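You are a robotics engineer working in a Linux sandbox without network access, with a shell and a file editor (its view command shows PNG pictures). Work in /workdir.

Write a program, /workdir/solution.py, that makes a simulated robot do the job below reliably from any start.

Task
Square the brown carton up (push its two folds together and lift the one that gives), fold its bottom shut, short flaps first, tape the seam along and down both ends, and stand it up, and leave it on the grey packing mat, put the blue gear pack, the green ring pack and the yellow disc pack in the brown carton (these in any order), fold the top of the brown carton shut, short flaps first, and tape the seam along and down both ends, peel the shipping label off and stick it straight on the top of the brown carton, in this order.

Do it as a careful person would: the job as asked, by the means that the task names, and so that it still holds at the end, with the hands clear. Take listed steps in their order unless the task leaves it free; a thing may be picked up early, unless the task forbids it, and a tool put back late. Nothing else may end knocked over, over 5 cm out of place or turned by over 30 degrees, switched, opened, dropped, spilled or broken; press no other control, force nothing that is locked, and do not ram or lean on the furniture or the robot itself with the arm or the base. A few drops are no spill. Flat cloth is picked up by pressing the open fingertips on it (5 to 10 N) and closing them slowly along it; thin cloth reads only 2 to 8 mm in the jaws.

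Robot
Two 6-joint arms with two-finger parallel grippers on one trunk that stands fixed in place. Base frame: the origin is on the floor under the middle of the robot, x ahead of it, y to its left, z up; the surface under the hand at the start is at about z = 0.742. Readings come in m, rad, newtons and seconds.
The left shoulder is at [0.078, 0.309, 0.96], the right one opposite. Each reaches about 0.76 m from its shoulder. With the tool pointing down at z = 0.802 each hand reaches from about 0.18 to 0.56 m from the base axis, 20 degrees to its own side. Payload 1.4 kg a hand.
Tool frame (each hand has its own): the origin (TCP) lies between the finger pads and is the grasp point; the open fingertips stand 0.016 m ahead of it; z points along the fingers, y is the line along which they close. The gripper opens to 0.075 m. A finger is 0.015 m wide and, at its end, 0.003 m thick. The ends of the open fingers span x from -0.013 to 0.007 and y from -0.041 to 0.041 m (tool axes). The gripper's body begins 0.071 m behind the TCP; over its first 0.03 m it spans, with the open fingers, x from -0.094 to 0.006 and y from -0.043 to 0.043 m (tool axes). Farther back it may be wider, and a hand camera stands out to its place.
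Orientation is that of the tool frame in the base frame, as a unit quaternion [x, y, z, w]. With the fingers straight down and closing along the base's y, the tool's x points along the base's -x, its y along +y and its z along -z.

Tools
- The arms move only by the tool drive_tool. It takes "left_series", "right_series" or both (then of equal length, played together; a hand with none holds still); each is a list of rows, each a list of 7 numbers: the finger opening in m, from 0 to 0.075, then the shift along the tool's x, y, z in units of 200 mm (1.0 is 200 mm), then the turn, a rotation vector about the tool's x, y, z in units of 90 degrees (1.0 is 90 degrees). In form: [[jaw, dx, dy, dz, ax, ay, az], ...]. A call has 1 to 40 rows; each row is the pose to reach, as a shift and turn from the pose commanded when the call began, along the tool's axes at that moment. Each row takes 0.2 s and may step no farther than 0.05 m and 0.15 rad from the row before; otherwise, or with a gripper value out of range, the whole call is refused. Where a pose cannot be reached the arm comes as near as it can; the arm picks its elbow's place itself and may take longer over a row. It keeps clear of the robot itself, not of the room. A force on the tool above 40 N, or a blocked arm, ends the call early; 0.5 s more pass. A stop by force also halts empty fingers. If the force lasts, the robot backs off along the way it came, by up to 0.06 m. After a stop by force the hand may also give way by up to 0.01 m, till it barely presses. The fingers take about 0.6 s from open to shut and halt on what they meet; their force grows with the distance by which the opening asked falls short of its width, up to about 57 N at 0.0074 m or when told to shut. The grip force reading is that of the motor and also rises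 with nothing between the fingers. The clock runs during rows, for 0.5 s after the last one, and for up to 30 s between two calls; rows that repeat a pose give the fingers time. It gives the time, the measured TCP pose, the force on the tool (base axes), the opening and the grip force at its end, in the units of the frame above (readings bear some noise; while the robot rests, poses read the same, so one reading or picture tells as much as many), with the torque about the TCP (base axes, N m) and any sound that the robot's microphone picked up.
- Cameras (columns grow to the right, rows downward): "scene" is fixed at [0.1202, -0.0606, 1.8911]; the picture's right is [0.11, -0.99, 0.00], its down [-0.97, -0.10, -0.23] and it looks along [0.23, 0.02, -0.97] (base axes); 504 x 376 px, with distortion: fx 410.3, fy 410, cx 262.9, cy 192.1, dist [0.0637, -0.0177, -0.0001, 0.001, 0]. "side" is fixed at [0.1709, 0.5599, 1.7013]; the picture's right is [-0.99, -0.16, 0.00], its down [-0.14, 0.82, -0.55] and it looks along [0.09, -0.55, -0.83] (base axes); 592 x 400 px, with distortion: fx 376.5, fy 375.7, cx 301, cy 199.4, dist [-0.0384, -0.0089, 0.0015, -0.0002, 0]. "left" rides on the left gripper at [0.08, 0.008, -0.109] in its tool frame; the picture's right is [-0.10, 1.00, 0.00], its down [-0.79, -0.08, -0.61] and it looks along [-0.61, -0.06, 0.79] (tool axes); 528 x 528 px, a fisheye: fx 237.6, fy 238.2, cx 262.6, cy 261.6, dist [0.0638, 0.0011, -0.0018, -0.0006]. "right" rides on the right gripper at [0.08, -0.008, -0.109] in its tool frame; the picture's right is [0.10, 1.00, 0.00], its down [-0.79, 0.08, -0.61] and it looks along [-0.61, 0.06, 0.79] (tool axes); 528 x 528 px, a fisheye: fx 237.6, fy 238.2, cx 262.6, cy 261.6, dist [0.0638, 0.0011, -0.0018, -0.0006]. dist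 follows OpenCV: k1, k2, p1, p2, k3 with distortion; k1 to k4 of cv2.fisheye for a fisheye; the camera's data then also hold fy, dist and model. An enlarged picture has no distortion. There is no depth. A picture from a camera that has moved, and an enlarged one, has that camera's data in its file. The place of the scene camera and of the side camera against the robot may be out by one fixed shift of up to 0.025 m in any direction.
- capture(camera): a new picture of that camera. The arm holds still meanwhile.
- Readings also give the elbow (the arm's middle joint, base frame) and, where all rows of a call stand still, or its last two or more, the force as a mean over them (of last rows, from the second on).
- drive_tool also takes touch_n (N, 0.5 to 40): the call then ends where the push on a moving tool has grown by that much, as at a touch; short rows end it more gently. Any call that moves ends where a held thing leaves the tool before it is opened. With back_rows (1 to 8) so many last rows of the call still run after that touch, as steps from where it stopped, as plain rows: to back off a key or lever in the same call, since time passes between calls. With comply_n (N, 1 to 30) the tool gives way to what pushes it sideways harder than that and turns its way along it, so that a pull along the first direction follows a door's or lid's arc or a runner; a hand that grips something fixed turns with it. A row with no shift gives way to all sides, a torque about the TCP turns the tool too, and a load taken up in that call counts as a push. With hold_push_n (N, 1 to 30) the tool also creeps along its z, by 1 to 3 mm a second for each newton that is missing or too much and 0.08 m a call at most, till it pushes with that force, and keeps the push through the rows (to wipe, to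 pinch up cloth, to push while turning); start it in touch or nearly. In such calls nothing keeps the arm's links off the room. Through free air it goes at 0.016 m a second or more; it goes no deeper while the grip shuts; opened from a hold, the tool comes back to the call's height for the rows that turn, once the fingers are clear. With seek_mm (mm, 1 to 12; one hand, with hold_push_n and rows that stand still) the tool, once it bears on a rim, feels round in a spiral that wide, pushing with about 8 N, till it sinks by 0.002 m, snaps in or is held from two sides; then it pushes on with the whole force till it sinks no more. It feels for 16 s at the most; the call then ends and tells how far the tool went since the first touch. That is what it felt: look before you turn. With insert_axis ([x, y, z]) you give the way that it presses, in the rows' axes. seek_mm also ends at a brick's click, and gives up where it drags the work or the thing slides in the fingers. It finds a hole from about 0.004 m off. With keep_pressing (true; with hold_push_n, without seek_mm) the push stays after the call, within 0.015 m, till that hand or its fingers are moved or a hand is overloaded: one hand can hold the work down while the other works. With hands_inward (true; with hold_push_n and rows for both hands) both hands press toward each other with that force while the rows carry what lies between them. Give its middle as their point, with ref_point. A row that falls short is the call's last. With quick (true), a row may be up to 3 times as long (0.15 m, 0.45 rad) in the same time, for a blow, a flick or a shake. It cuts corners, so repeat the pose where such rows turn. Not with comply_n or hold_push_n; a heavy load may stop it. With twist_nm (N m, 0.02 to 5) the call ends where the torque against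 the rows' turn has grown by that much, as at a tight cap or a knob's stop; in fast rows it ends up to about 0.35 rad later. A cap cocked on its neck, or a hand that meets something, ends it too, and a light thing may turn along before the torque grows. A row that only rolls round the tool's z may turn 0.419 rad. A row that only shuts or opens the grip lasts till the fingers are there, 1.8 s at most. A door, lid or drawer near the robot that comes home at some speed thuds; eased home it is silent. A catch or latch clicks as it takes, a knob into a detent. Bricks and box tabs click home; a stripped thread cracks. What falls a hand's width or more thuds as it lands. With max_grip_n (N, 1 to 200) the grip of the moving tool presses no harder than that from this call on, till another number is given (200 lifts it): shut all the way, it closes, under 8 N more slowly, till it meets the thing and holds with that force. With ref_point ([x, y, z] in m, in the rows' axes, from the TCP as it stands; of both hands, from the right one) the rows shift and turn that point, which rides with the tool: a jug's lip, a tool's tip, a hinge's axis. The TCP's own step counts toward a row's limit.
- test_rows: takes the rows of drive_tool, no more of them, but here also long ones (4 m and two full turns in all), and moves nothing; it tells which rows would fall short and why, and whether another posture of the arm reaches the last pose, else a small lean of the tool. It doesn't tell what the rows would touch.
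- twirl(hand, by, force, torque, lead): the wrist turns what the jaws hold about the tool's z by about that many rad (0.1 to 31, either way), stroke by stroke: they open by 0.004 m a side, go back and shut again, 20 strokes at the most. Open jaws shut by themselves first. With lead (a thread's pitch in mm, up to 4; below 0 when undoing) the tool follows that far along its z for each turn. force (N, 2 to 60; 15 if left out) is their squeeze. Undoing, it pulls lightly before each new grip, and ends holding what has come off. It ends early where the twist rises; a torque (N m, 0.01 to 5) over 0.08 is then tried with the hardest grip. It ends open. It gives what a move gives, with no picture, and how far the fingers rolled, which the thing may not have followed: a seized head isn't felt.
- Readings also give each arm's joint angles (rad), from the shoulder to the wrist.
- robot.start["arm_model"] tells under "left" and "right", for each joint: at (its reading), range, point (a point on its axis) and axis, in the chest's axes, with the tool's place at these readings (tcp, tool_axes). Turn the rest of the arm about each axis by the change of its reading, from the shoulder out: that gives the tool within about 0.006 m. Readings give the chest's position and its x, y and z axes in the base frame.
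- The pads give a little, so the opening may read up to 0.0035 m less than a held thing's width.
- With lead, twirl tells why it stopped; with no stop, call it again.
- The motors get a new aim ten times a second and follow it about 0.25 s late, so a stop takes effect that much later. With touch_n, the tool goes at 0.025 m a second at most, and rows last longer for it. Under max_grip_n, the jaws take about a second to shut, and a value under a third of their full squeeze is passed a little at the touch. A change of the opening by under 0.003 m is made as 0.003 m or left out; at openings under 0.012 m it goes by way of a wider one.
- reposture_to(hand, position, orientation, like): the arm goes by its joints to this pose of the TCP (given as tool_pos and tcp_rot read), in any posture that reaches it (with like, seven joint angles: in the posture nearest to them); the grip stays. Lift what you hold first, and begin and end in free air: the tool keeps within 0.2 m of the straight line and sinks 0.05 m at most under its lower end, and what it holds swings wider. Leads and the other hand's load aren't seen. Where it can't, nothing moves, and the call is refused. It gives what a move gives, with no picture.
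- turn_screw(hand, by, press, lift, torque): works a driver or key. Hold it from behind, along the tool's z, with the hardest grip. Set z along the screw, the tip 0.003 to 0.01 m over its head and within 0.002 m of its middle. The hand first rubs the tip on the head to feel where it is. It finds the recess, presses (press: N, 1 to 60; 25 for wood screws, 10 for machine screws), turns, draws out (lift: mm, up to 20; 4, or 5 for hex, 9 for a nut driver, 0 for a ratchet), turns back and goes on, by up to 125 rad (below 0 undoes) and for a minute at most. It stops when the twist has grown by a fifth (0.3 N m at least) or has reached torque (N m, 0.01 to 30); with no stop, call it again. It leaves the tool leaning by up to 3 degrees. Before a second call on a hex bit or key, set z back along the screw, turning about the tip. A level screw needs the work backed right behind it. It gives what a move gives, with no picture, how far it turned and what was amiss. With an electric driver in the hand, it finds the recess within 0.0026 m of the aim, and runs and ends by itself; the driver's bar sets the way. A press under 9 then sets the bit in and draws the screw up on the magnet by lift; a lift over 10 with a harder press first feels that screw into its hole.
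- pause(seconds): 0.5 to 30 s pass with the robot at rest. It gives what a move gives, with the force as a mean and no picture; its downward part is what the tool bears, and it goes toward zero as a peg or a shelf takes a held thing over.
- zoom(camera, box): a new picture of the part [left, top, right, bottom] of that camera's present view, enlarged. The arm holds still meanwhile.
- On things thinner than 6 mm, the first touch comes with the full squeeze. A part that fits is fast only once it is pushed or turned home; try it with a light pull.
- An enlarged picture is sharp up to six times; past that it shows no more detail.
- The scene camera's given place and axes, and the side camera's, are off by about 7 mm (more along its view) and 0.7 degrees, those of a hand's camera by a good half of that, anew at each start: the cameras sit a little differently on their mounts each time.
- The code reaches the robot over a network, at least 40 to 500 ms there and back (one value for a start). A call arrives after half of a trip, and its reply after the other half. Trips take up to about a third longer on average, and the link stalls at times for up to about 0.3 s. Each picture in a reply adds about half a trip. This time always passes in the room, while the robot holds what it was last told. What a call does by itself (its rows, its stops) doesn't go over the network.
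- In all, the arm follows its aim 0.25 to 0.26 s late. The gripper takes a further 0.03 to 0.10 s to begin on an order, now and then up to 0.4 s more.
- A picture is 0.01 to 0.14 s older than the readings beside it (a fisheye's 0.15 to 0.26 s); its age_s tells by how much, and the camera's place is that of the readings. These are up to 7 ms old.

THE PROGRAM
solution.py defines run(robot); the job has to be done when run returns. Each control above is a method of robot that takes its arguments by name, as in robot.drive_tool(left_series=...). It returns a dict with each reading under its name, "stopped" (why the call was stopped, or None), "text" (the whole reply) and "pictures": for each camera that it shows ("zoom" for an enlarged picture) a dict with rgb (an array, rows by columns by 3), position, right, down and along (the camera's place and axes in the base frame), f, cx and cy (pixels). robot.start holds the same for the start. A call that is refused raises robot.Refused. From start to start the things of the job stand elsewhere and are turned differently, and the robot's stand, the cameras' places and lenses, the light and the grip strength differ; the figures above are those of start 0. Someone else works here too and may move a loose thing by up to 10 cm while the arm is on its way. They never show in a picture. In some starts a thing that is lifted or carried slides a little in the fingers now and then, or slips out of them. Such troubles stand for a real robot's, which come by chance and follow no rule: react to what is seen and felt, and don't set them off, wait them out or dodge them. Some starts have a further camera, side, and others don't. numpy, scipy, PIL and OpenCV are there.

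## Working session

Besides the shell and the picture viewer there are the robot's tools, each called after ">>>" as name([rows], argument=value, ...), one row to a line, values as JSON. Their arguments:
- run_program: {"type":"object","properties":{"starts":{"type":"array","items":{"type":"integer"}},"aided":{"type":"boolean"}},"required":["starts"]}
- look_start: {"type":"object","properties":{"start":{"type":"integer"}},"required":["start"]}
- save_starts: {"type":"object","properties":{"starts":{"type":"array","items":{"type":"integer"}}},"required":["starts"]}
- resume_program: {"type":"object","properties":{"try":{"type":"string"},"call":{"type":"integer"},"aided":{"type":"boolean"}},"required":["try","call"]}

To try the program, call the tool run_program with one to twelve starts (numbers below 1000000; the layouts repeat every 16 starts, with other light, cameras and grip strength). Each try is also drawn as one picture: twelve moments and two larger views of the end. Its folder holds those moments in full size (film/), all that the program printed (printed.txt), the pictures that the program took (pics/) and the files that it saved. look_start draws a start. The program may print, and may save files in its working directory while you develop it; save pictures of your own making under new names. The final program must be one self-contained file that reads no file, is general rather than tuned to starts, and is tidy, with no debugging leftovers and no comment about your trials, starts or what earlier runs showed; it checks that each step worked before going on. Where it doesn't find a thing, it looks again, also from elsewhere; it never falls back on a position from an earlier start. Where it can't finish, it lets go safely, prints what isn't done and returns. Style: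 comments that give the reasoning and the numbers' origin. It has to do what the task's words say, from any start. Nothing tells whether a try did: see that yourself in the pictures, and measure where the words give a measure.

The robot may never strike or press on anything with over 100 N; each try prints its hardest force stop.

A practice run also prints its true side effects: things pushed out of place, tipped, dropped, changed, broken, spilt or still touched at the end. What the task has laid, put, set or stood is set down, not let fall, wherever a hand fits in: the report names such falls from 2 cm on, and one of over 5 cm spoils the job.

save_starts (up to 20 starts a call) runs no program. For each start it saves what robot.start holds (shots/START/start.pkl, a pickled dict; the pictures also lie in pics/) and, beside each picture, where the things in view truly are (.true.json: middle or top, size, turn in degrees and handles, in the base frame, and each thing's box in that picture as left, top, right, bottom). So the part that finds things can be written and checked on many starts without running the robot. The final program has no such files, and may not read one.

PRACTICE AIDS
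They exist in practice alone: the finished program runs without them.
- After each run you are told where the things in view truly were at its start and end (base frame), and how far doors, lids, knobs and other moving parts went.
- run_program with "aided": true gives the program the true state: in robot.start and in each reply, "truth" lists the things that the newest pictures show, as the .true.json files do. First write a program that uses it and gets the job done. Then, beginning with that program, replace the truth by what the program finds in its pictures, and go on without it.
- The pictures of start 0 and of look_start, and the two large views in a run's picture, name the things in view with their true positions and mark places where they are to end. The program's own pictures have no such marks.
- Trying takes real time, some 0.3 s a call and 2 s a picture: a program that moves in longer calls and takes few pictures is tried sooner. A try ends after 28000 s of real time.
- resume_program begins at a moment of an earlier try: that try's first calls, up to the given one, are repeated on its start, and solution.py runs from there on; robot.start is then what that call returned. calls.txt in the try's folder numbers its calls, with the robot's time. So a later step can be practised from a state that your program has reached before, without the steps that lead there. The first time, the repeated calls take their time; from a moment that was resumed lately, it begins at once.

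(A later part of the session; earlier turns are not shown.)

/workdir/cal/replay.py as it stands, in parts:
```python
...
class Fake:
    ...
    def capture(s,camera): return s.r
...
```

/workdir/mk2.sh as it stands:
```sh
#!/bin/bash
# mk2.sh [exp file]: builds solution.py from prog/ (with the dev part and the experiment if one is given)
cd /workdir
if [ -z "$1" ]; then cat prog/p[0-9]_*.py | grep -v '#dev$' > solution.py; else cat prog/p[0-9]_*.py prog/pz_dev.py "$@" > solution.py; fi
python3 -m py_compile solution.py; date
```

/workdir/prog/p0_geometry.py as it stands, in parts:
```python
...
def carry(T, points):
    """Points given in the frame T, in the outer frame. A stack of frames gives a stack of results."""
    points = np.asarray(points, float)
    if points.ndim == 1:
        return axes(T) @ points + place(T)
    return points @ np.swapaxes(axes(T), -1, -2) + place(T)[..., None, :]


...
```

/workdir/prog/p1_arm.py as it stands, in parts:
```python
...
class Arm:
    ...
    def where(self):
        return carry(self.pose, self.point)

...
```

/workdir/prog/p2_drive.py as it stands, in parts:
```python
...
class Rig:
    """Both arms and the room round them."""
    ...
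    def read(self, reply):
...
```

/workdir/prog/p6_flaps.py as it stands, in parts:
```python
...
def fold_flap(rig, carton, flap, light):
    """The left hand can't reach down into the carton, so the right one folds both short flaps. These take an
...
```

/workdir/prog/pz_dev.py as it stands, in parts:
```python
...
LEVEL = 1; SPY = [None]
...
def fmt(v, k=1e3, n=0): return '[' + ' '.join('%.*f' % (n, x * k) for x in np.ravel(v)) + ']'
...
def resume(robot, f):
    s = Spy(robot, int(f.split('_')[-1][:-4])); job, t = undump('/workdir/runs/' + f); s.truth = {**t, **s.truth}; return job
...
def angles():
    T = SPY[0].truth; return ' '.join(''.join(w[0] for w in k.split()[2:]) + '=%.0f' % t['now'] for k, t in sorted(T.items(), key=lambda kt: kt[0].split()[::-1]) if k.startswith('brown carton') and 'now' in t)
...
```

```bash
cd /workdir; cat prog/pz_dev.py exp/f2.py exp/f8.py dry.py lastm.sh lib2.py; cat cal/fake.py
```

```text
# ---- development only
import pickle, glob, os, time as _time
np.set_printoptions(precision=4, suppress=True, linewidth=200)
LEVEL = 1; SPY = [None]
def note(*a, level=1):
    if level <= LEVEL: print(*a)
class Spy:
    """wraps the robot: keeps truth, prints odd lines"""
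    def __init__(s, robot, n=0):
        s.r = robot; s.fake = 0; s.truth = {}; s.start = robot.start; s.Refused = robot.Refused; s.n = n; s.last = robot.start; s.note(robot.start); s.t0 = _time.time(); SPY[0] = s
    def note(s, r):
        for t in r.get('truth') or []: s.truth[t['name']] = t
        if 'time' in r: s.last = r
    def __getattr__(s, k):
        f = getattr(s.r, k)
        def g(**kw):
            s.n += 1; r = f(**kw); s.note(r)
            extra = [l[:150] for l in r['text'].split('\n') if l and not l.startswith(('time', 'left_', 'right_', 'chest', 'left joints', 'right joints', 'stops so far', 'heard: rip'))]
            if extra and k == 'drive_tool': print('   >>', s.n, extra)
            return r
        return g
def pack_view(v): return dict(lens=v.lens, frame=v.frame, white=v.white, shown=np.packbits(v.shown), fit=v.fit)
def unpack_view(d):
    v = View(d['lens'], d['frame']); v.white = d['white']; v.shown = np.unpackbits(d['shown'])[:v.shown.size].reshape(v.shown.shape); v.fit = d['fit']; return v
def fmt(v, k=1e3, n=0): return '[' + ' '.join('%.*f' % (n, x * k) for x in np.ravel(v)) + ']'
class _P(pickle.Pickler):
    def persistent_id(s, o):
        if isinstance(o, Spy): return ('spy',)
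        if isinstance(o, type) and globals().get(o.__name__) is o and o.__name__ in ('Rig', 'Arm', 'Thing', 'Carton', 'Job', 'View'): return ('cls', o.__name__)
class _U(pickle.Unpickler):
    def persistent_load(s, p): return SPY[0] if p[0] == 'spy' else globals()[p[1]]
def dump(o, f):
    with open(f, 'wb') as h: _P(h).dump(o)
def undump(f):
    with open(f, 'rb') as h: return _U(h).load()
def mark(job, name):
    s = SPY[0]; note('== %s at call %d, t %.0f, real %.0f' % (name, s.n, s.last['time'], _time.time() - s.t0))
    if not getattr(s, 'fake', 0): dump((job, s.truth), 'state_%d.pkl' % s.n)
def resume(robot, f):
    s = Spy(robot, int(f.split('_')[-1][:-4])); job, t = undump('/workdir/runs/' + f); s.truth = {**t, **s.truth}; return job
def to_model(rig): return rig.mat @ pose(-vec(*SPY[0].truth['grey packing mat']['top']))
def angles():
    T = SPY[0].truth; return ' '.join(''.join(w[0] for w in k.split()[2:]) + '=%.0f' % t['now'] for k, t in sorted(T.items(), key=lambda kt: kt[0].split()[::-1]) if k.startswith('brown carton') and 'now' in t)
def peek(rig, what, cam='scene'):
    if LEVEL < 2 or getattr(SPY[0], 'fake', 0): return
    rig.read(rig.robot.capture(camera=cam)); t = SPY[0].truth.get('brown carton')
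    if t: print('   peek', what, t['centre'], t['yaw'], t['tilt'], angles())
def report(rig, thing, views, before):
    s = SPY[0]
    if getattr(s, 'fake', 0): return
    dump(dict(views=[pack_view(v) for v in views], thing=thing, before=before, truth=s.truth, mat=rig.mat), 'look_%d.pkl' % s.n)
    note('  saw', s.n, thing.name, '%.2f' % thing.share, fmt(place(thing.pose)), 'yaw %.1f' % heading(thing.pose[:3, 0]), fmt(thing.form, 1), 'moved', fmt(place(thing.pose) - place(before[0])))
    t = s.truth.get('brown carton')
    if t and thing.name == 'carton':
        F = thing.pose @ thing.layout(thing.form); p = carry(to_model(rig), vec(*t['centre'])); d = place(F[[0, 2]]) - p; k = norm(d).argmin()
        note('      err', fmt(d[k], n=1), '%.1f' % wrap(thing.yaw - heading(rig.mat[:3, 0]) - t['yaw'], 180), angles())
def watch(rig, *arms, level=2):
    """pictures that don't teach the model, and how each arm stands against its aim"""
    if LEVEL < level or SPY[0].fake: return
    for a in arms: rig.read(rig.robot.capture(camera=a.name))
    print('   watch', SPY[0].n, *(a.name[0] + fmt(a.where() - carry(a.aim, a.point)) + fmt(a.force, 1) for a in arms), angles())
FREE = []
def explain(rig, arm, what, way, free, values, checks, scene):
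    FREE.append((free, arm.name[0] + '.' + what))
    if not (LEVEL >= 3 or LEVEL >= 1 and free < 0.3): return
    o = []
    for T, (k, special) in zip(way, checks.items()):
        s = {**scene, **special}; f = rig.freedom(arm, T[None], **s)[0]; q, room = arm.joints(T); sp = arm.spheres(q, s.get('gap')); but = s.get('but', ())
        if f > free + .1 or f > .9: continue
        d = {n: box_gaps(sp, b) for n, b in rig.boxes.items() if n not in but and n != 'table'}
        d.update({t.name.split()[0] + str(j): box_gaps(sp, b) for t in rig.things if t.name not in but for j, b in enumerate(t.boxes())})
        behind = (carry(T, TIP) - sp[:, :3]) @ T[:3, 2]; behind[HAND_SPHERES:] = 1
        d.update({'T%d' % j: np.where(behind < s.get('tip', .02), 1, box_gaps(sp, b)) for j, b in enumerate([*s.get('touched', ()), rig.boxes['table']])})
        am = np.clip(.2 * behind, .005, .02); n = min(d, key=lambda n: (d[n] / am).min()); i = (d[n] / am).argmin()
        other = s.get('beside'); ap = sphere_gap(sp, rig.other(arm).body() if other is None else other)
        m = np.r_[q - arm.error[:6] - JOINT_LOW, JOINT_HIGH - q + arm.error[:6]]; j = 'reach' if m.min() > room + 1e-6 else 'j%d%s' % (m.argmin() % 6 + 1, '-+'[m.argmin() // 6])
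        o.append('%d:%s' % (k, j if abs(room / .2 - f) < 1e-6 else 'arm%.0f' % (ap * 1e3) if abs((ap - .01) / .03 - f) < 1e-6 else '%s#%d=%.0f' % (n, i, d[n][i] * 1e3)))
    print('   plan %s %s %.2f' % (arm.name[0], what, free), '[' + ' '.join('%.0f' % (v * 1e3 if abs(v) < .3 else v) for v in values) + ']', *o)
def zoom(rig, arm, p, size):
    if SPY[0].fake: return
    v = take_view(rig, arm); px = v.project(p); d = norm(p - place(v.frame)); h = min(max(v.lens['f'] * size / d / 2, 30), 200); px = np.clip(px, h, 527 - h)
    rig.robot.zoom(camera=arm.name, box=[int(px[0] - h), int(px[1] - h), int(px[0] + h), int(px[1] + h)]); return v

def run(robot):
    global LEVEL; LEVEL=1
    spy=Spy(robot); rig=Rig(spy); views=get_bearings(rig)
    carton=Carton(); things=[carton,new_gun(),new_feeder()]+[new_pack(c) for c in PACK_SIZES]
    for t in things: print(t.name,'%.2f'%find_anywhere(t,views,rig.mat),end='; ')
    face_flat_right(carton,nearest_views(views,place(carton.pose),6)); rig.things=things; del rig.boxes['unseen']
    report(rig,carton,[],(carton.pose,0)); mark(rig,'found')
    m=place(rig.mat); y=np.clip(-.12,m[1]+.06,m[1]+.09); goal=flat_pose(max(.42,m[0]-.14),y,-85,MAT_Z)
    g=flat_pose(np.clip(.49,m[0]-.06,m[0]+.05),y,-96,MAT_Z)@pose(X*.075)
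    print('slide goal',fmt(place(g)))
    for k in range(5):
        if (abs(place(g)-place(carton.foot))<(.015,.035,1)).all() and abs(wrap(carton.yaw+96))<7: break
        slide_flat(rig,carton,g); see_carton(rig,carton,.02,8,.5,(1,)*4)
    LEVEL=2; mark(rig,"slid"); square_up(rig,carton); see_carton(rig,carton,shear=8); mark(rig,'squared')
    print('stand goal',fmt(place(goal)))
    stand_up(rig,carton,goal); see_carton(rig,carton,.015); mark(rig,'stood')

def run(robot):
    global LEVEL; LEVEL=3
    rig=resume(robot,'067_start22/state_88.pkl'); carton,gun,feeder=rig.things[:3]; L,R=rig.arms
    for f in ('left','right','front','back'):
        fold_flap(rig,carton,f,True); see_carton(rig,carton,near=[10 if n==f else 3 for n in FORM[1:]]); mark(rig,f)
"""dry.py exp/fX.py: runs an experiment that begins with resume() on the kinematic fake"""
exec(open('/workdir/cal/fake.py').read())
class V0:
    lens={'f':237}; fit=1
    def project(s,p): return vec(260,260)
    def sees(s,p): return True
def take_view(rig,arm):
    v=V0(); v.frame=arm.aim@pose(camera_place(arm.name)); return v
Kin.zoom=Kin.capture=Kin.pause=lambda s,**k:s.reply()
def resume(robot,f):
    s=Spy(robot); s.fake=1; job,t=undump('/workdir/runs/'+f); s.truth=t; rig=getattr(job,'rig',job)
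    for a in rig.arms:
        robot.T[a.name]=a.aim; a.command_for=lambda q,push,before,a=a: chain(a.name,q)[0]; a.link_angles=lambda a=a:a.q; a.error=a.error*0; a.command=a.aim
    rig.read(robot.reply()); return job
exec(open(sys.argv[1]).read())
run(Kin({}))
#!/bin/bash
# lastm.sh cols scale [glob] [sed range]: montage of the newest run's own pictures -> tmp/a.png
d=$(ls -d /workdir/runs/* | sort -V | tail -1); cd $d/pics
python3 /workdir/mont.py /workdir/tmp/a.png $1 $2 $(ls ${3:-*.png} | grep -v '^000' | sed -n "${4:-p}")
import glob as _g, os as _o
_o.environ['OMP_NUM_THREADS']='1'; _o.environ['OPENBLAS_NUM_THREADS']='1'
for _f in sorted(_g.glob('/workdir/prog/p[0-9z]_*.py')): exec(compile(open(_f).read(),_f,'exec'))
MATS=[(.385,-.25),(.435,-.3),(.385,-.3),(.485,-.2),(.585,-.25),(.535,-.35),(.385,-.25),(.585,-.3),(.385,-.2),(.435,-.25),(.485,-.15),(.435,-.25),(.485,-.25),(.485,-.2),(.385,-.3),(.385,-.25)]
"""kinematic stand-in for the robot, to test reach and free ways on all layouts"""
exec(open('/workdir/cal/replay.py').read())
import json
def load_truth(s):
    T={}
    for f in glob.glob('/workdir/shots/%d/pics/*.true.json'%s):
        d=json.load(open(f))
        for t in (d if isinstance(d,list) else d.get('things',d)): T[t['name']]=t
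    return T
class Kin:
    class Refused(Exception): pass
    def __init__(s,truth):
        s.T={h:pose((.27,-MIRROR[h]*.47,1.03),attitude(-MIRROR[h]*30,15)) for h in MIRROR}; s.gap={h:.075 for h in MIRROR}; s.start=s.reply(); s.start['truth']=list(truth.values()); s.held=.003
    def reply(s):
        r=dict(text='',stopped=None,time=0)
        for h in MIRROR: r.update({h+'_tool_pos':place(s.T[h]),h+'_tcp_rot':Rotation.from_matrix(axes(s.T[h])).as_quat(),h+'_finger_gap':s.gap[h],h+'_ft_force':[0,0,0]})
        return r
    def drive_tool(s,**kw):
        for h in MIRROR:
            if h+'_series' in kw: r=np.array(kw[h+'_series'][-1]); s.T[h]=s.T[h]@pose(r[1:4]*.2,from_rotvec(r[4:]*math.pi/2)); s.gap[h]=max(r[0],s.held)
        return s.reply()
    def reposture_to(s,**kw): return s.reply()
def fake_rig(l):
    T=load_truth(l); spy=Spy(Kin(T)); spy.fake=1; rig=Rig(spy); rig.mat=flat_pose(*MATS[l],0,MAT_Z)
    rig.boxes['leaflet']=rig.mat@pose((0.39,-0.09,0.07),turn(Y,36)),vec(.11,.3,.2)
    for a in rig.arms: a.command_for=lambda q,push,before,a=a: chain(a.name,q)[0]; a.link_angles=lambda a=a:a.q; a.error=a.error*0
    rig.lose_step(rig.arms)
    c=Carton(); t=T['brown carton inside']; p=carry(tpose(t,np.eye(4),'top'),vec(.075,.045,0)); c.lay(p[0],p[1],t['yaw'],False)
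    gun=new_gun(); gun.pose=flat_pose(MATS[l][0]-.016,MATS[l][1]-.341,10,.769); fe=new_feeder(); fe.pose=tpose(T['shipping label'],np.eye(4))@pose(-LABEL_PLACE)
    ps=[new_pack(k) for k in PACK_SIZES]
    for p,n in zip(ps,('blue gear pack','green ring pack','yellow disc pack')): p.pose=tpose(T[n],np.eye(4))
    rig.things=[c,gun,fe]+ps
    return rig
def take_view(rig,arm):
    class V: frame=arm.aim@pose(camera_place(arm.name))
    return V
def _fit(self,*a,**k): self.share=1; return 1
Thing.fit=_fit
```

```bash
cd /workdir; ls runs | tail -5; ls runs/075_start22 runs/075_start22/pics; cat runs/075_start22/printed.txt; cat tmp/k2.py
```

```text
071_start22
072_start22
073_start22
074_start22
075_start22
runs/075_start22:
calls.txt
film
film.png
look_107.pkl
pics
printed.txt
solution.py
state_107.pkl

runs/075_start22/pics:
115_right.json
115_right.png
127_right.json
127_right.png
128_left.json
128_left.png
135_left.json
135_left.png
137_right.json
137_right.png
   plan r fold the left flap 0.91 [-14 12 104 26]
   plan l back the carton 0.53 [-6 80 8 77 92] 1:arm26
   watch 99 r[19 33 44][-4 -4 9] l[1 -0 -2][-1 6 -2] bbf=1 fbf=-2 lbf=87 rbf=-1 btf=6 ftf=-2 ltf=1 rtf=0 bw=93 lw=87 rw=85
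  saw 107 carton 0.72 [419 -210 868] yaw -73.6 [86 -3 -0 -0 90 2 -1 -0 1] moved [7 -45 -1]
      err [-1.0 0.2 -0.2] 0.5 bbf=1 fbf=-2 lbf=44 rbf=-1 btf=0 ftf=2 ltf=1 rtf=0 bw=93 lw=87 rw=87
== left at call 107, t 232, real 63
   plan r fold the right flap 0.88 [1 -12 81 28] 9:T5#31=9
   plan l steady the carton 0.77 [-91 44 63] 1:arm33
   >> 115 ['stopped in row 31 (left hand): the arm was blocked; the commanded pose is now the measured one']
Traceback (most recent call last):
  File "solution.py", line 1645, in run
    fold_flap(rig,carton,f,True); see_carton(rig,carton,near=[10 if n==f else 3 for n in FORM[1:]]); mark(rig,f)
    ~~~~~~~~~^^^^^^^^^^^^^^^^^^^
  File "solution.py", line 1552, in fold_flap
    fold.run(rig, answer)
    ~~~~~~~~^^^^^^^^^^^^^
  File "solution.py", line 1481, in run
    move(self.way[1:], self.pushes * np.r_[0.7, np.ones(8)][:, None], step=0.007, least=2, rest=2)
    ~~~~^^^^^^^^^^^^^^^^^^^^^^^^^^^^^^^^^^^^^^^^^^^^^^^^^^^^^^^^^^^^^^^^^^^^^^^^^^^^^^^^^^^^^^^^^^
  File "solution.py", line 1476, in move
    rig.move(ways, forces, **options)
    ~~~~~~~~^^^^^^^^^^^^^^^^^^^^^^^^^
  File "solution.py", line 496, in move
    self.send(commands, rest, options)
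    ~~~~~~~~~^^^^^^^^^^^^^^^^^^^^^^^^^
  File "solution.py", line 521, in send
    raise Mishap(f"a move was cut short ({reply['stopped'] or 'out of reach'})")
<run_path>.Mishap: a move was cut short (stopped in row 31 (left hand): the arm was blocked; the commanded pose is now the measured one)
exec(open('/workdir/cal/fake.py').read()); LEVEL=int(sys.argv[1])
for l in (map(int,sys.argv[2:]) if sys.argv[2:] else (0,1,3,4,5,7,10)):
  for stage in 'bt':
    t0=time.time(); FREE.clear(); rig=fake_rig(l); carton=rig.things[0]; L,R=rig.arms
    m=place(rig.mat); y=np.clip(-.12,m[1]+.06,m[1]+.09); carton.form[0]=84
    if stage=='b': carton.lay(max(.42,m[0]-.14),y,-85,True)
    else: carton.form[5:]=90; carton.lay(np.clip(.42,m[0]-.075,m[0]+.075),y,-85,True)
    r=[]
    try: [fold_flap(rig,carton,f,stage=='b') for f in ('left','right','front','back')]
    except Mishap as e: print(e)
    print(l,stage,fmt(place(carton.pose)),fmt([f for f,n in FREE],1,2))
```

```bash
cd /workdir; ./lastm.sh 4 0.7 '*.png'; cat mont.py
```

```text
import sys, cv2, numpy as np
# usage: mont.py out cols scale files...
out=sys.argv[1]; cols=int(sys.argv[2]); sc=float(sys.argv[3]); fs=sys.argv[4:]
ims=[cv2.imread(f) for f in fs]
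ims=[cv2.resize(i,None,fx=sc,fy=sc,interpolation=cv2.INTER_AREA if sc<1 else cv2.INTER_CUBIC) for i in ims]
H=max(i.shape[0] for i in ims); W=max(i.shape[1] for i in ims)
rows=(len(ims)+cols-1)//cols
M=np.zeros((rows*H,cols*W,3),np.uint8)
for k,(i,f) in enumerate(zip(ims,fs)):
    r,c=divmod(k,cols); M[r*H:r*H+i.shape[0],c*W:c*W+i.shape[1]]=i
    cv2.putText(M,f.split('/')[-1][:-4],(c*W+3,r*H+14),0,0.5,(0,255,255),1)
cv2.imwrite(out,M)
```

View /workdir/tmp/a.png

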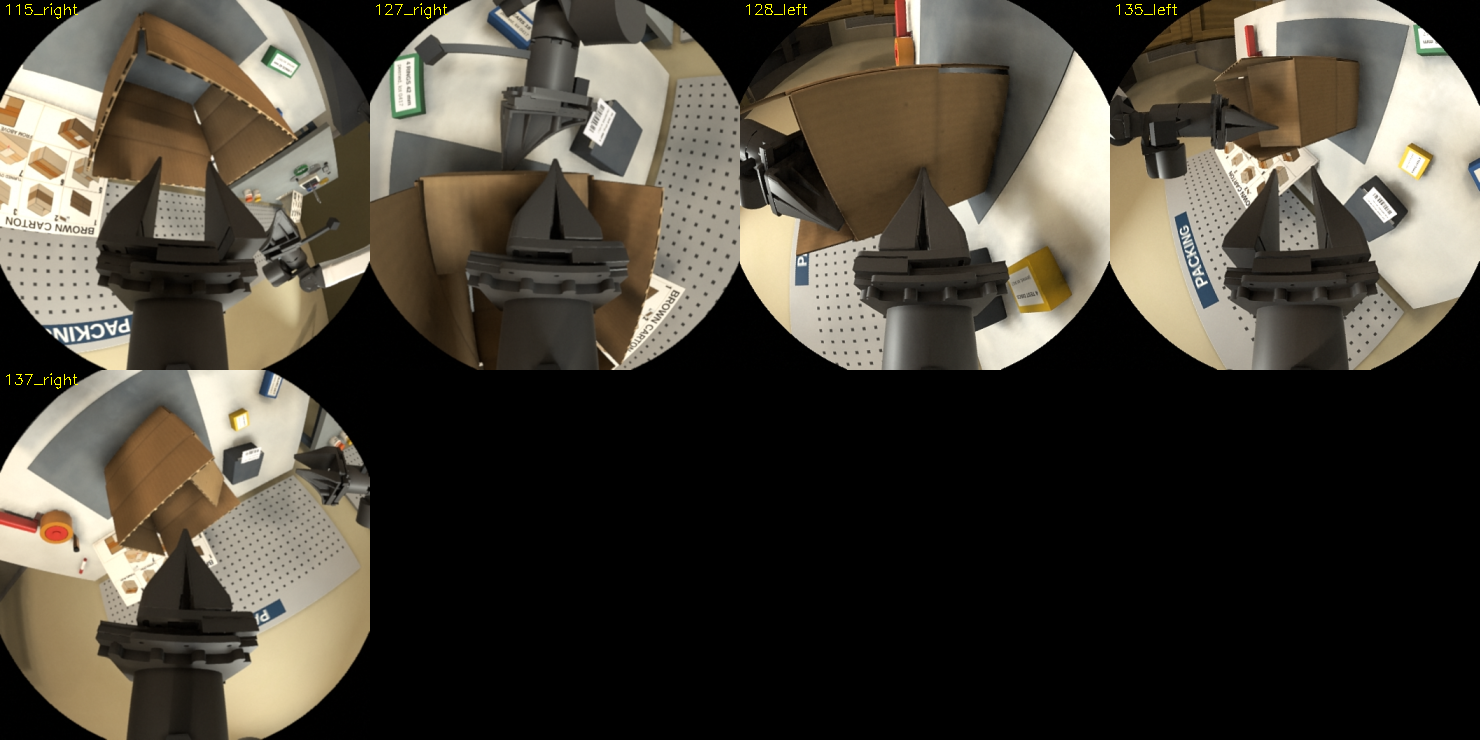

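View /workdir/runs/075_start22/film.png

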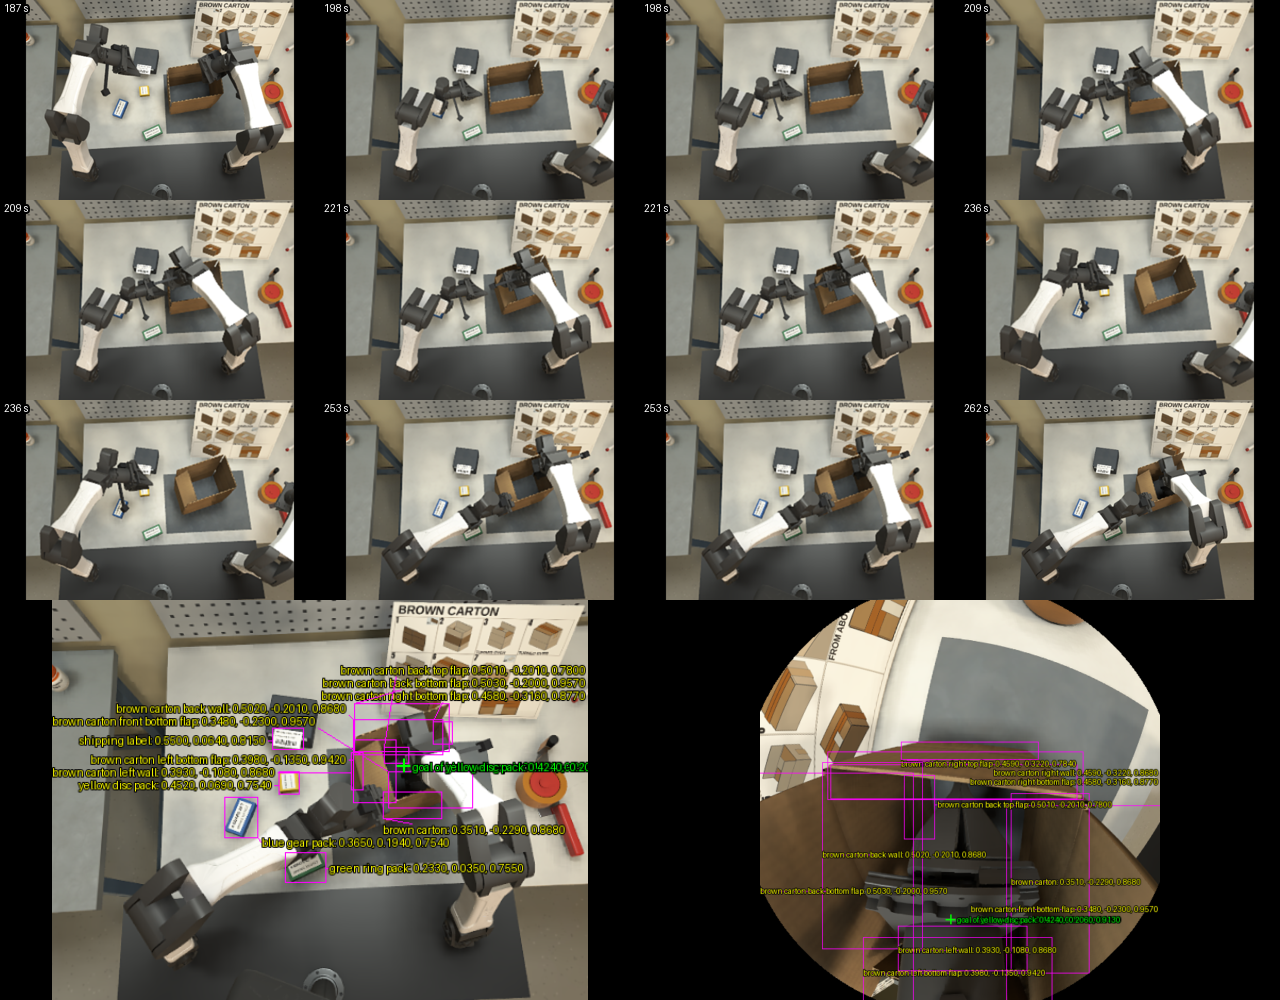

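```bash
cd /workdir; cat >> prog/pz_dev.py <<'EOF'
TRACE = [0]; _move = Rig.move
def brief(rig):
    t = SPY[0].truth.get('brown carton'); return '%s %.0f t%.0f ' % (fmt(t['centre']), t['yaw'], t['tilt']) + ' '.join(a for a in angles().split() if a[1] in TRACE[1:] or a[1] == 'w' and a[0] == 'r')
def _traced(rig, ways, pushes=None, **o):
    ways = {a: np.reshape(w, (-1, 4, 4)) for a, w in ways.items()}; n = max(map(len, ways.values()))
    if not TRACE[0] or SPY[0].fake or n < 3 or o.get('step', .03) > .02: return _move(rig, ways, pushes, **o)
    F = {}
    for a in ways:
        p = np.asarray((pushes or {}).get(a, a.push), float); F[a] = p if p.ndim == 2 else np.linspace(a.push, p, n + 1)[1:]
    for i in range(0, n, TRACE[0]):
        _move(rig, {a: w[i:i + TRACE[0]] for a, w in ways.items()}, {a: F[a][i:i + TRACE[0]] for a in ways}, **{**o, 'rest': 0})
        rig.read(rig.robot.capture(camera='scene'))
        print('    t', SPY[0].n, i, *(a.name[0] + fmt(a.where() - carry(a.aim, a.point)) + 'F' + fmt(a.push, 1) for a in ways), brief(rig))
Rig.move = _traced
EOF
cat > exp/f9.py <<'EOF'

def run(robot):
    global LEVEL; LEVEL=3
    rig=resume(robot,'067_start22/state_88.pkl'); carton,gun,feeder=rig.things[:3]; L,R=rig.arms
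    TRACE[:]=1,'b'
    fold_flap(rig,carton,'left',True)
EOF
python3 dry.py exp/f9.py && ./mk2.sh exp/f9.py
```

```text
   plan r fold the left flap 0.78 [-10 9 103 28] 9:T7#14=8
   plan l back the carton 0.52 [-6 80 1 78 105] 1:arm26
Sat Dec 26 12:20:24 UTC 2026
```

>>> resume_program(try="067_start22", call=88, aided=true)

```text
start 22: the program ran to its end; ended at 232 s after 40 calls; force stops 0; side effects: none; picture: runs/076_start22/film.png
truly, at the start (base frame, m): grey packing mat top [0.385, -0.25, 0.742], turned -90.0 degrees; blue gear pack middle [0.365, 0.194, 0.754], turned -23.0 degrees; brown carton inside top [0.38, -0.178, 0.82], turned -172.0 degrees; green ring pack middle [0.233, 0.035, 0.755], turned -68.0 degrees; yellow disc pack middle [0.452, 0.069, 0.754], turned 3.0 degrees; shipping label middle [0.55, 0.064, 0.815], turned -101.0 degrees; brown carton left wall middle [0.42, -0.217, 0.75], turned to 2.0 degrees (shut 90.0, open 0.0); brown carton left bottom flap middle [0.409, -0.133, 0.75], turned to 0.0 degrees (shut 90.0, open 0.0); brown carton left top flap middle [0.432, -0.302, 0.75], turned to 0.0 degrees (shut 90.0, open 0.0); brown carton front bottom flap middle [0.374, -0.134, 0.744], turned to 0.0 degrees (shut 90.0, open 0.0); brown carton front top flap middle [0.397, -0.31, 0.744], turned to 0.0 degrees (shut 90.0, open 0.0); brown carton back wall middle [0.237, -0.242, 0.753], turned to 178.0 degrees (shut 90.0, open 0.0); brown carton back bottom flap middle [0.225, -0.154, 0.753], turned to 0.0 degrees (shut 90.0, open 0.0); brown carton back top flap middle [0.249, -0.33, 0.753], turned to 0.0 degrees (shut 90.0, open 0.0); brown carton right bottom flap middle [0.191, -0.163, 0.746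], turned to -0.0 degrees (shut 90.0, open 0.0); leaflet middle [0.707, -0.406, 0.873], turned -94.0 degrees
truly, at the end (base frame, m): brown carton middle [0.347, -0.232, 0.868], turned -73.0 degrees; blue gear pack middle [0.365, 0.194, 0.754], turned -23.0 degrees; green ring pack middle [0.233, 0.035, 0.755], turned -68.0 degrees; yellow disc pack middle [0.452, 0.069, 0.754], turned 3.0 degrees; shipping label middle [0.55, 0.064, 0.815], turned -101.0 degrees; brown carton left bottom flap middle [0.395, -0.132, 0.943], turned to 44.1 degrees (shut 90.0, open 0.0); brown carton left wall middle [0.389, -0.106, 0.868], turned to 86.4 degrees (shut 90.0, open 0.0); brown carton left top flap middle [0.389, -0.107, 0.784], turned to 1.2 degrees (shut 90.0, open 0.0); brown carton back bottom flap middle [0.496, -0.195, 0.957], turned to 1.1 degrees (shut 90.0, open 0.0); brown carton front bottom flap middle [0.346, -0.232, 0.957], turned to -1.4 degrees (shut 90.0, open 0.0); brown carton back wall middle [0.497, -0.195, 0.868], turned to 93.6 degrees (shut 90.0, open 0.0); brown carton back top flap middle [0.497, -0.195, 0.78], turned to -0.0 degrees (shut 90.0, open 0.0); label feeder middle [0.609, 0.053, 0.777], turned -101.0 degrees; brown carton right bottom flap middle [0.455, -0.321, 0.953], turned to -1.0 degrees (shut 90.0, open 0.0); brown carton front top flap middle [0.349, -0.231, 0.78], turned to 2.2 degrees (shut 90.0, open 0.0); brown carton right wall middle [0.455, -0.32, 0.868], turned to 86.4 degrees (shut 90.0, open 0.0)
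truly, parts that move: brown carton left wall turns from 90 (shut) to 0 (open) degrees: 2 at the start, 2 to 87.4 on the way, 86.4 at the end; brown carton left bottom flap turns from 90 (shut) to 0 (open) degrees: 0 at the start, 0 to 85.7 on the way, 44.1 at the end; brown carton left top flap turns from 90 (shut) to 0 (open) degrees: 0 at the start, 0 to 1.2 on the way, 1.2 at the end; brown carton front bottom flap turns from 90 (shut) to 0 (open) degrees: 0 at the start, -3.1 to 0.1 on the way, -1.4 at the end; brown carton front top flap turns from 90 (shut) to 0 (open) degrees: 0 at the start, -1.3 to 2.5 on the way, 2.2 at the end; brown carton back wall turns from 90 (shut) to 0 (open) degrees: 178 at the start, 92.6 to 178 on the way, 93.6 at the end; brown carton back bottom flap turns from 90 (shut) to 0 (open) degrees: 0 at the start, 0 to 1.1 on the way, 1.1 at the end; brown carton back top flap turns from 90 (shut) to 0 (open) degrees: 0 at the start, 0 to 5.3 on the way, -0 at the end
   plan r fold the left flap 0.91 [-14 12 104 26]
   plan l back the carton 0.53 [-6 80 8 77 92] 1:arm26
    t 97 0 r[-2 -3 -4]F[0 -3 -5] l[-1 0 -1]F[0 -0 0] [336 -168 868] -83 t90 bbf=1 fbf=0 lbf=0 rbf=-1 rw=85
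    t 99 1 r[-3 -1 -4]F[0 -2 -5] l[-1 0 -1]F[0 -0 0] [336 -168 868] -83 t90 bbf=1 fbf=0 lbf=20 rbf=-1 rw=85
    t 101 2 r[-2 0 -4]F[0 -2 -4] l[-1 0 -1]F[0 -0 0] [336 -168 868] -83 t90 bbf=1 fbf=-1 lbf=40 rbf=-1 rw=85
    t 103 3 r[-0 2 1]F[0 -2 -3] l[-1 -0 -1]F[0 -0 0] [336 -169 868] -83 t90 bbf=1 fbf=-3 lbf=57 rbf=-1 rw=85
    t 105 4 r[4 15 10]F[-0 -1 -5] l[-1 -0 -1]F[0 -0 0] [336 -172 868] -83 t90 bbf=1 fbf=-2 lbf=63 rbf=-1 rw=85
    t 107 5 r[8 24 21]F[-0 1 -5] l[-1 -1 -0]F[0 -1 0] [336 -173 868] -83 t90 bbf=1 fbf=-3 lbf=68 rbf=-1 rw=85
    t 109 6 r[14 29 33]F[-0 3 -4] l[-2 -2 -0]F[0 -3 0] [336 -173 868] -83 t90 bbf=1 fbf=-3 lbf=71 rbf=-1 rw=85
    t 111 7 r[17 29 41]F[-0 4 -3] l[-2 -3 -1]F[0 -4 0] [337 -173 869] -83 t90 bbf=1 fbf=-2 lbf=75 rbf=-1 rw=85
    t 113 8 r[18 32 45]F[-0 5 -1] l[1 -0 -2]F[0 -5 0] [357 -174 883] -74 t91 bbf=1 fbf=-2 lbf=86 rbf=-1 rw=85
   watch 115 r[18 32 45][-4 -5 10] l[1 -0 -2][-0 7 -3] bbf=1 fbf=-2 lbf=86 rbf=-1 btf=5 ftf=-1 ltf=1 rtf=0 bw=93 lw=87 rw=85
    t 117 0 r[22 23 39]F[0 0 0] l[-0 -1 -2]F[0 -0 0] [360 -196 868] -74 t90 bbf=1 fbf=-2 lbf=76 rbf=-1 rw=85
    t 119 1 r[14 20 26]F[0 0 0] l[0 -1 -2]F[0 -0 0] [353 -213 868] -74 t90 bbf=1 fbf=-2 lbf=74 rbf=-1 rw=85
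    t 121 2 r[4 11 9]F[0 0 0] l[0 -1 -2]F[0 -0 0] [347 -231 868] -73 t90 bbf=1 fbf=-2 lbf=69 rbf=-1 rw=87
    t 123 3 r[1 9 6]F[0 0 0] l[0 -1 -2]F[0 -0 0] [347 -232 868] -73 t90 bbf=1 fbf=-1 lbf=54 rbf=-1 rw=87
    t 125 4 r[0 6 6]F[0 0 0] l[0 -1 -2]F[0 -0 0] [347 -232 868] -73 t90 bbf=1 fbf=-1 lbf=44 rbf=-1 rw=86
```

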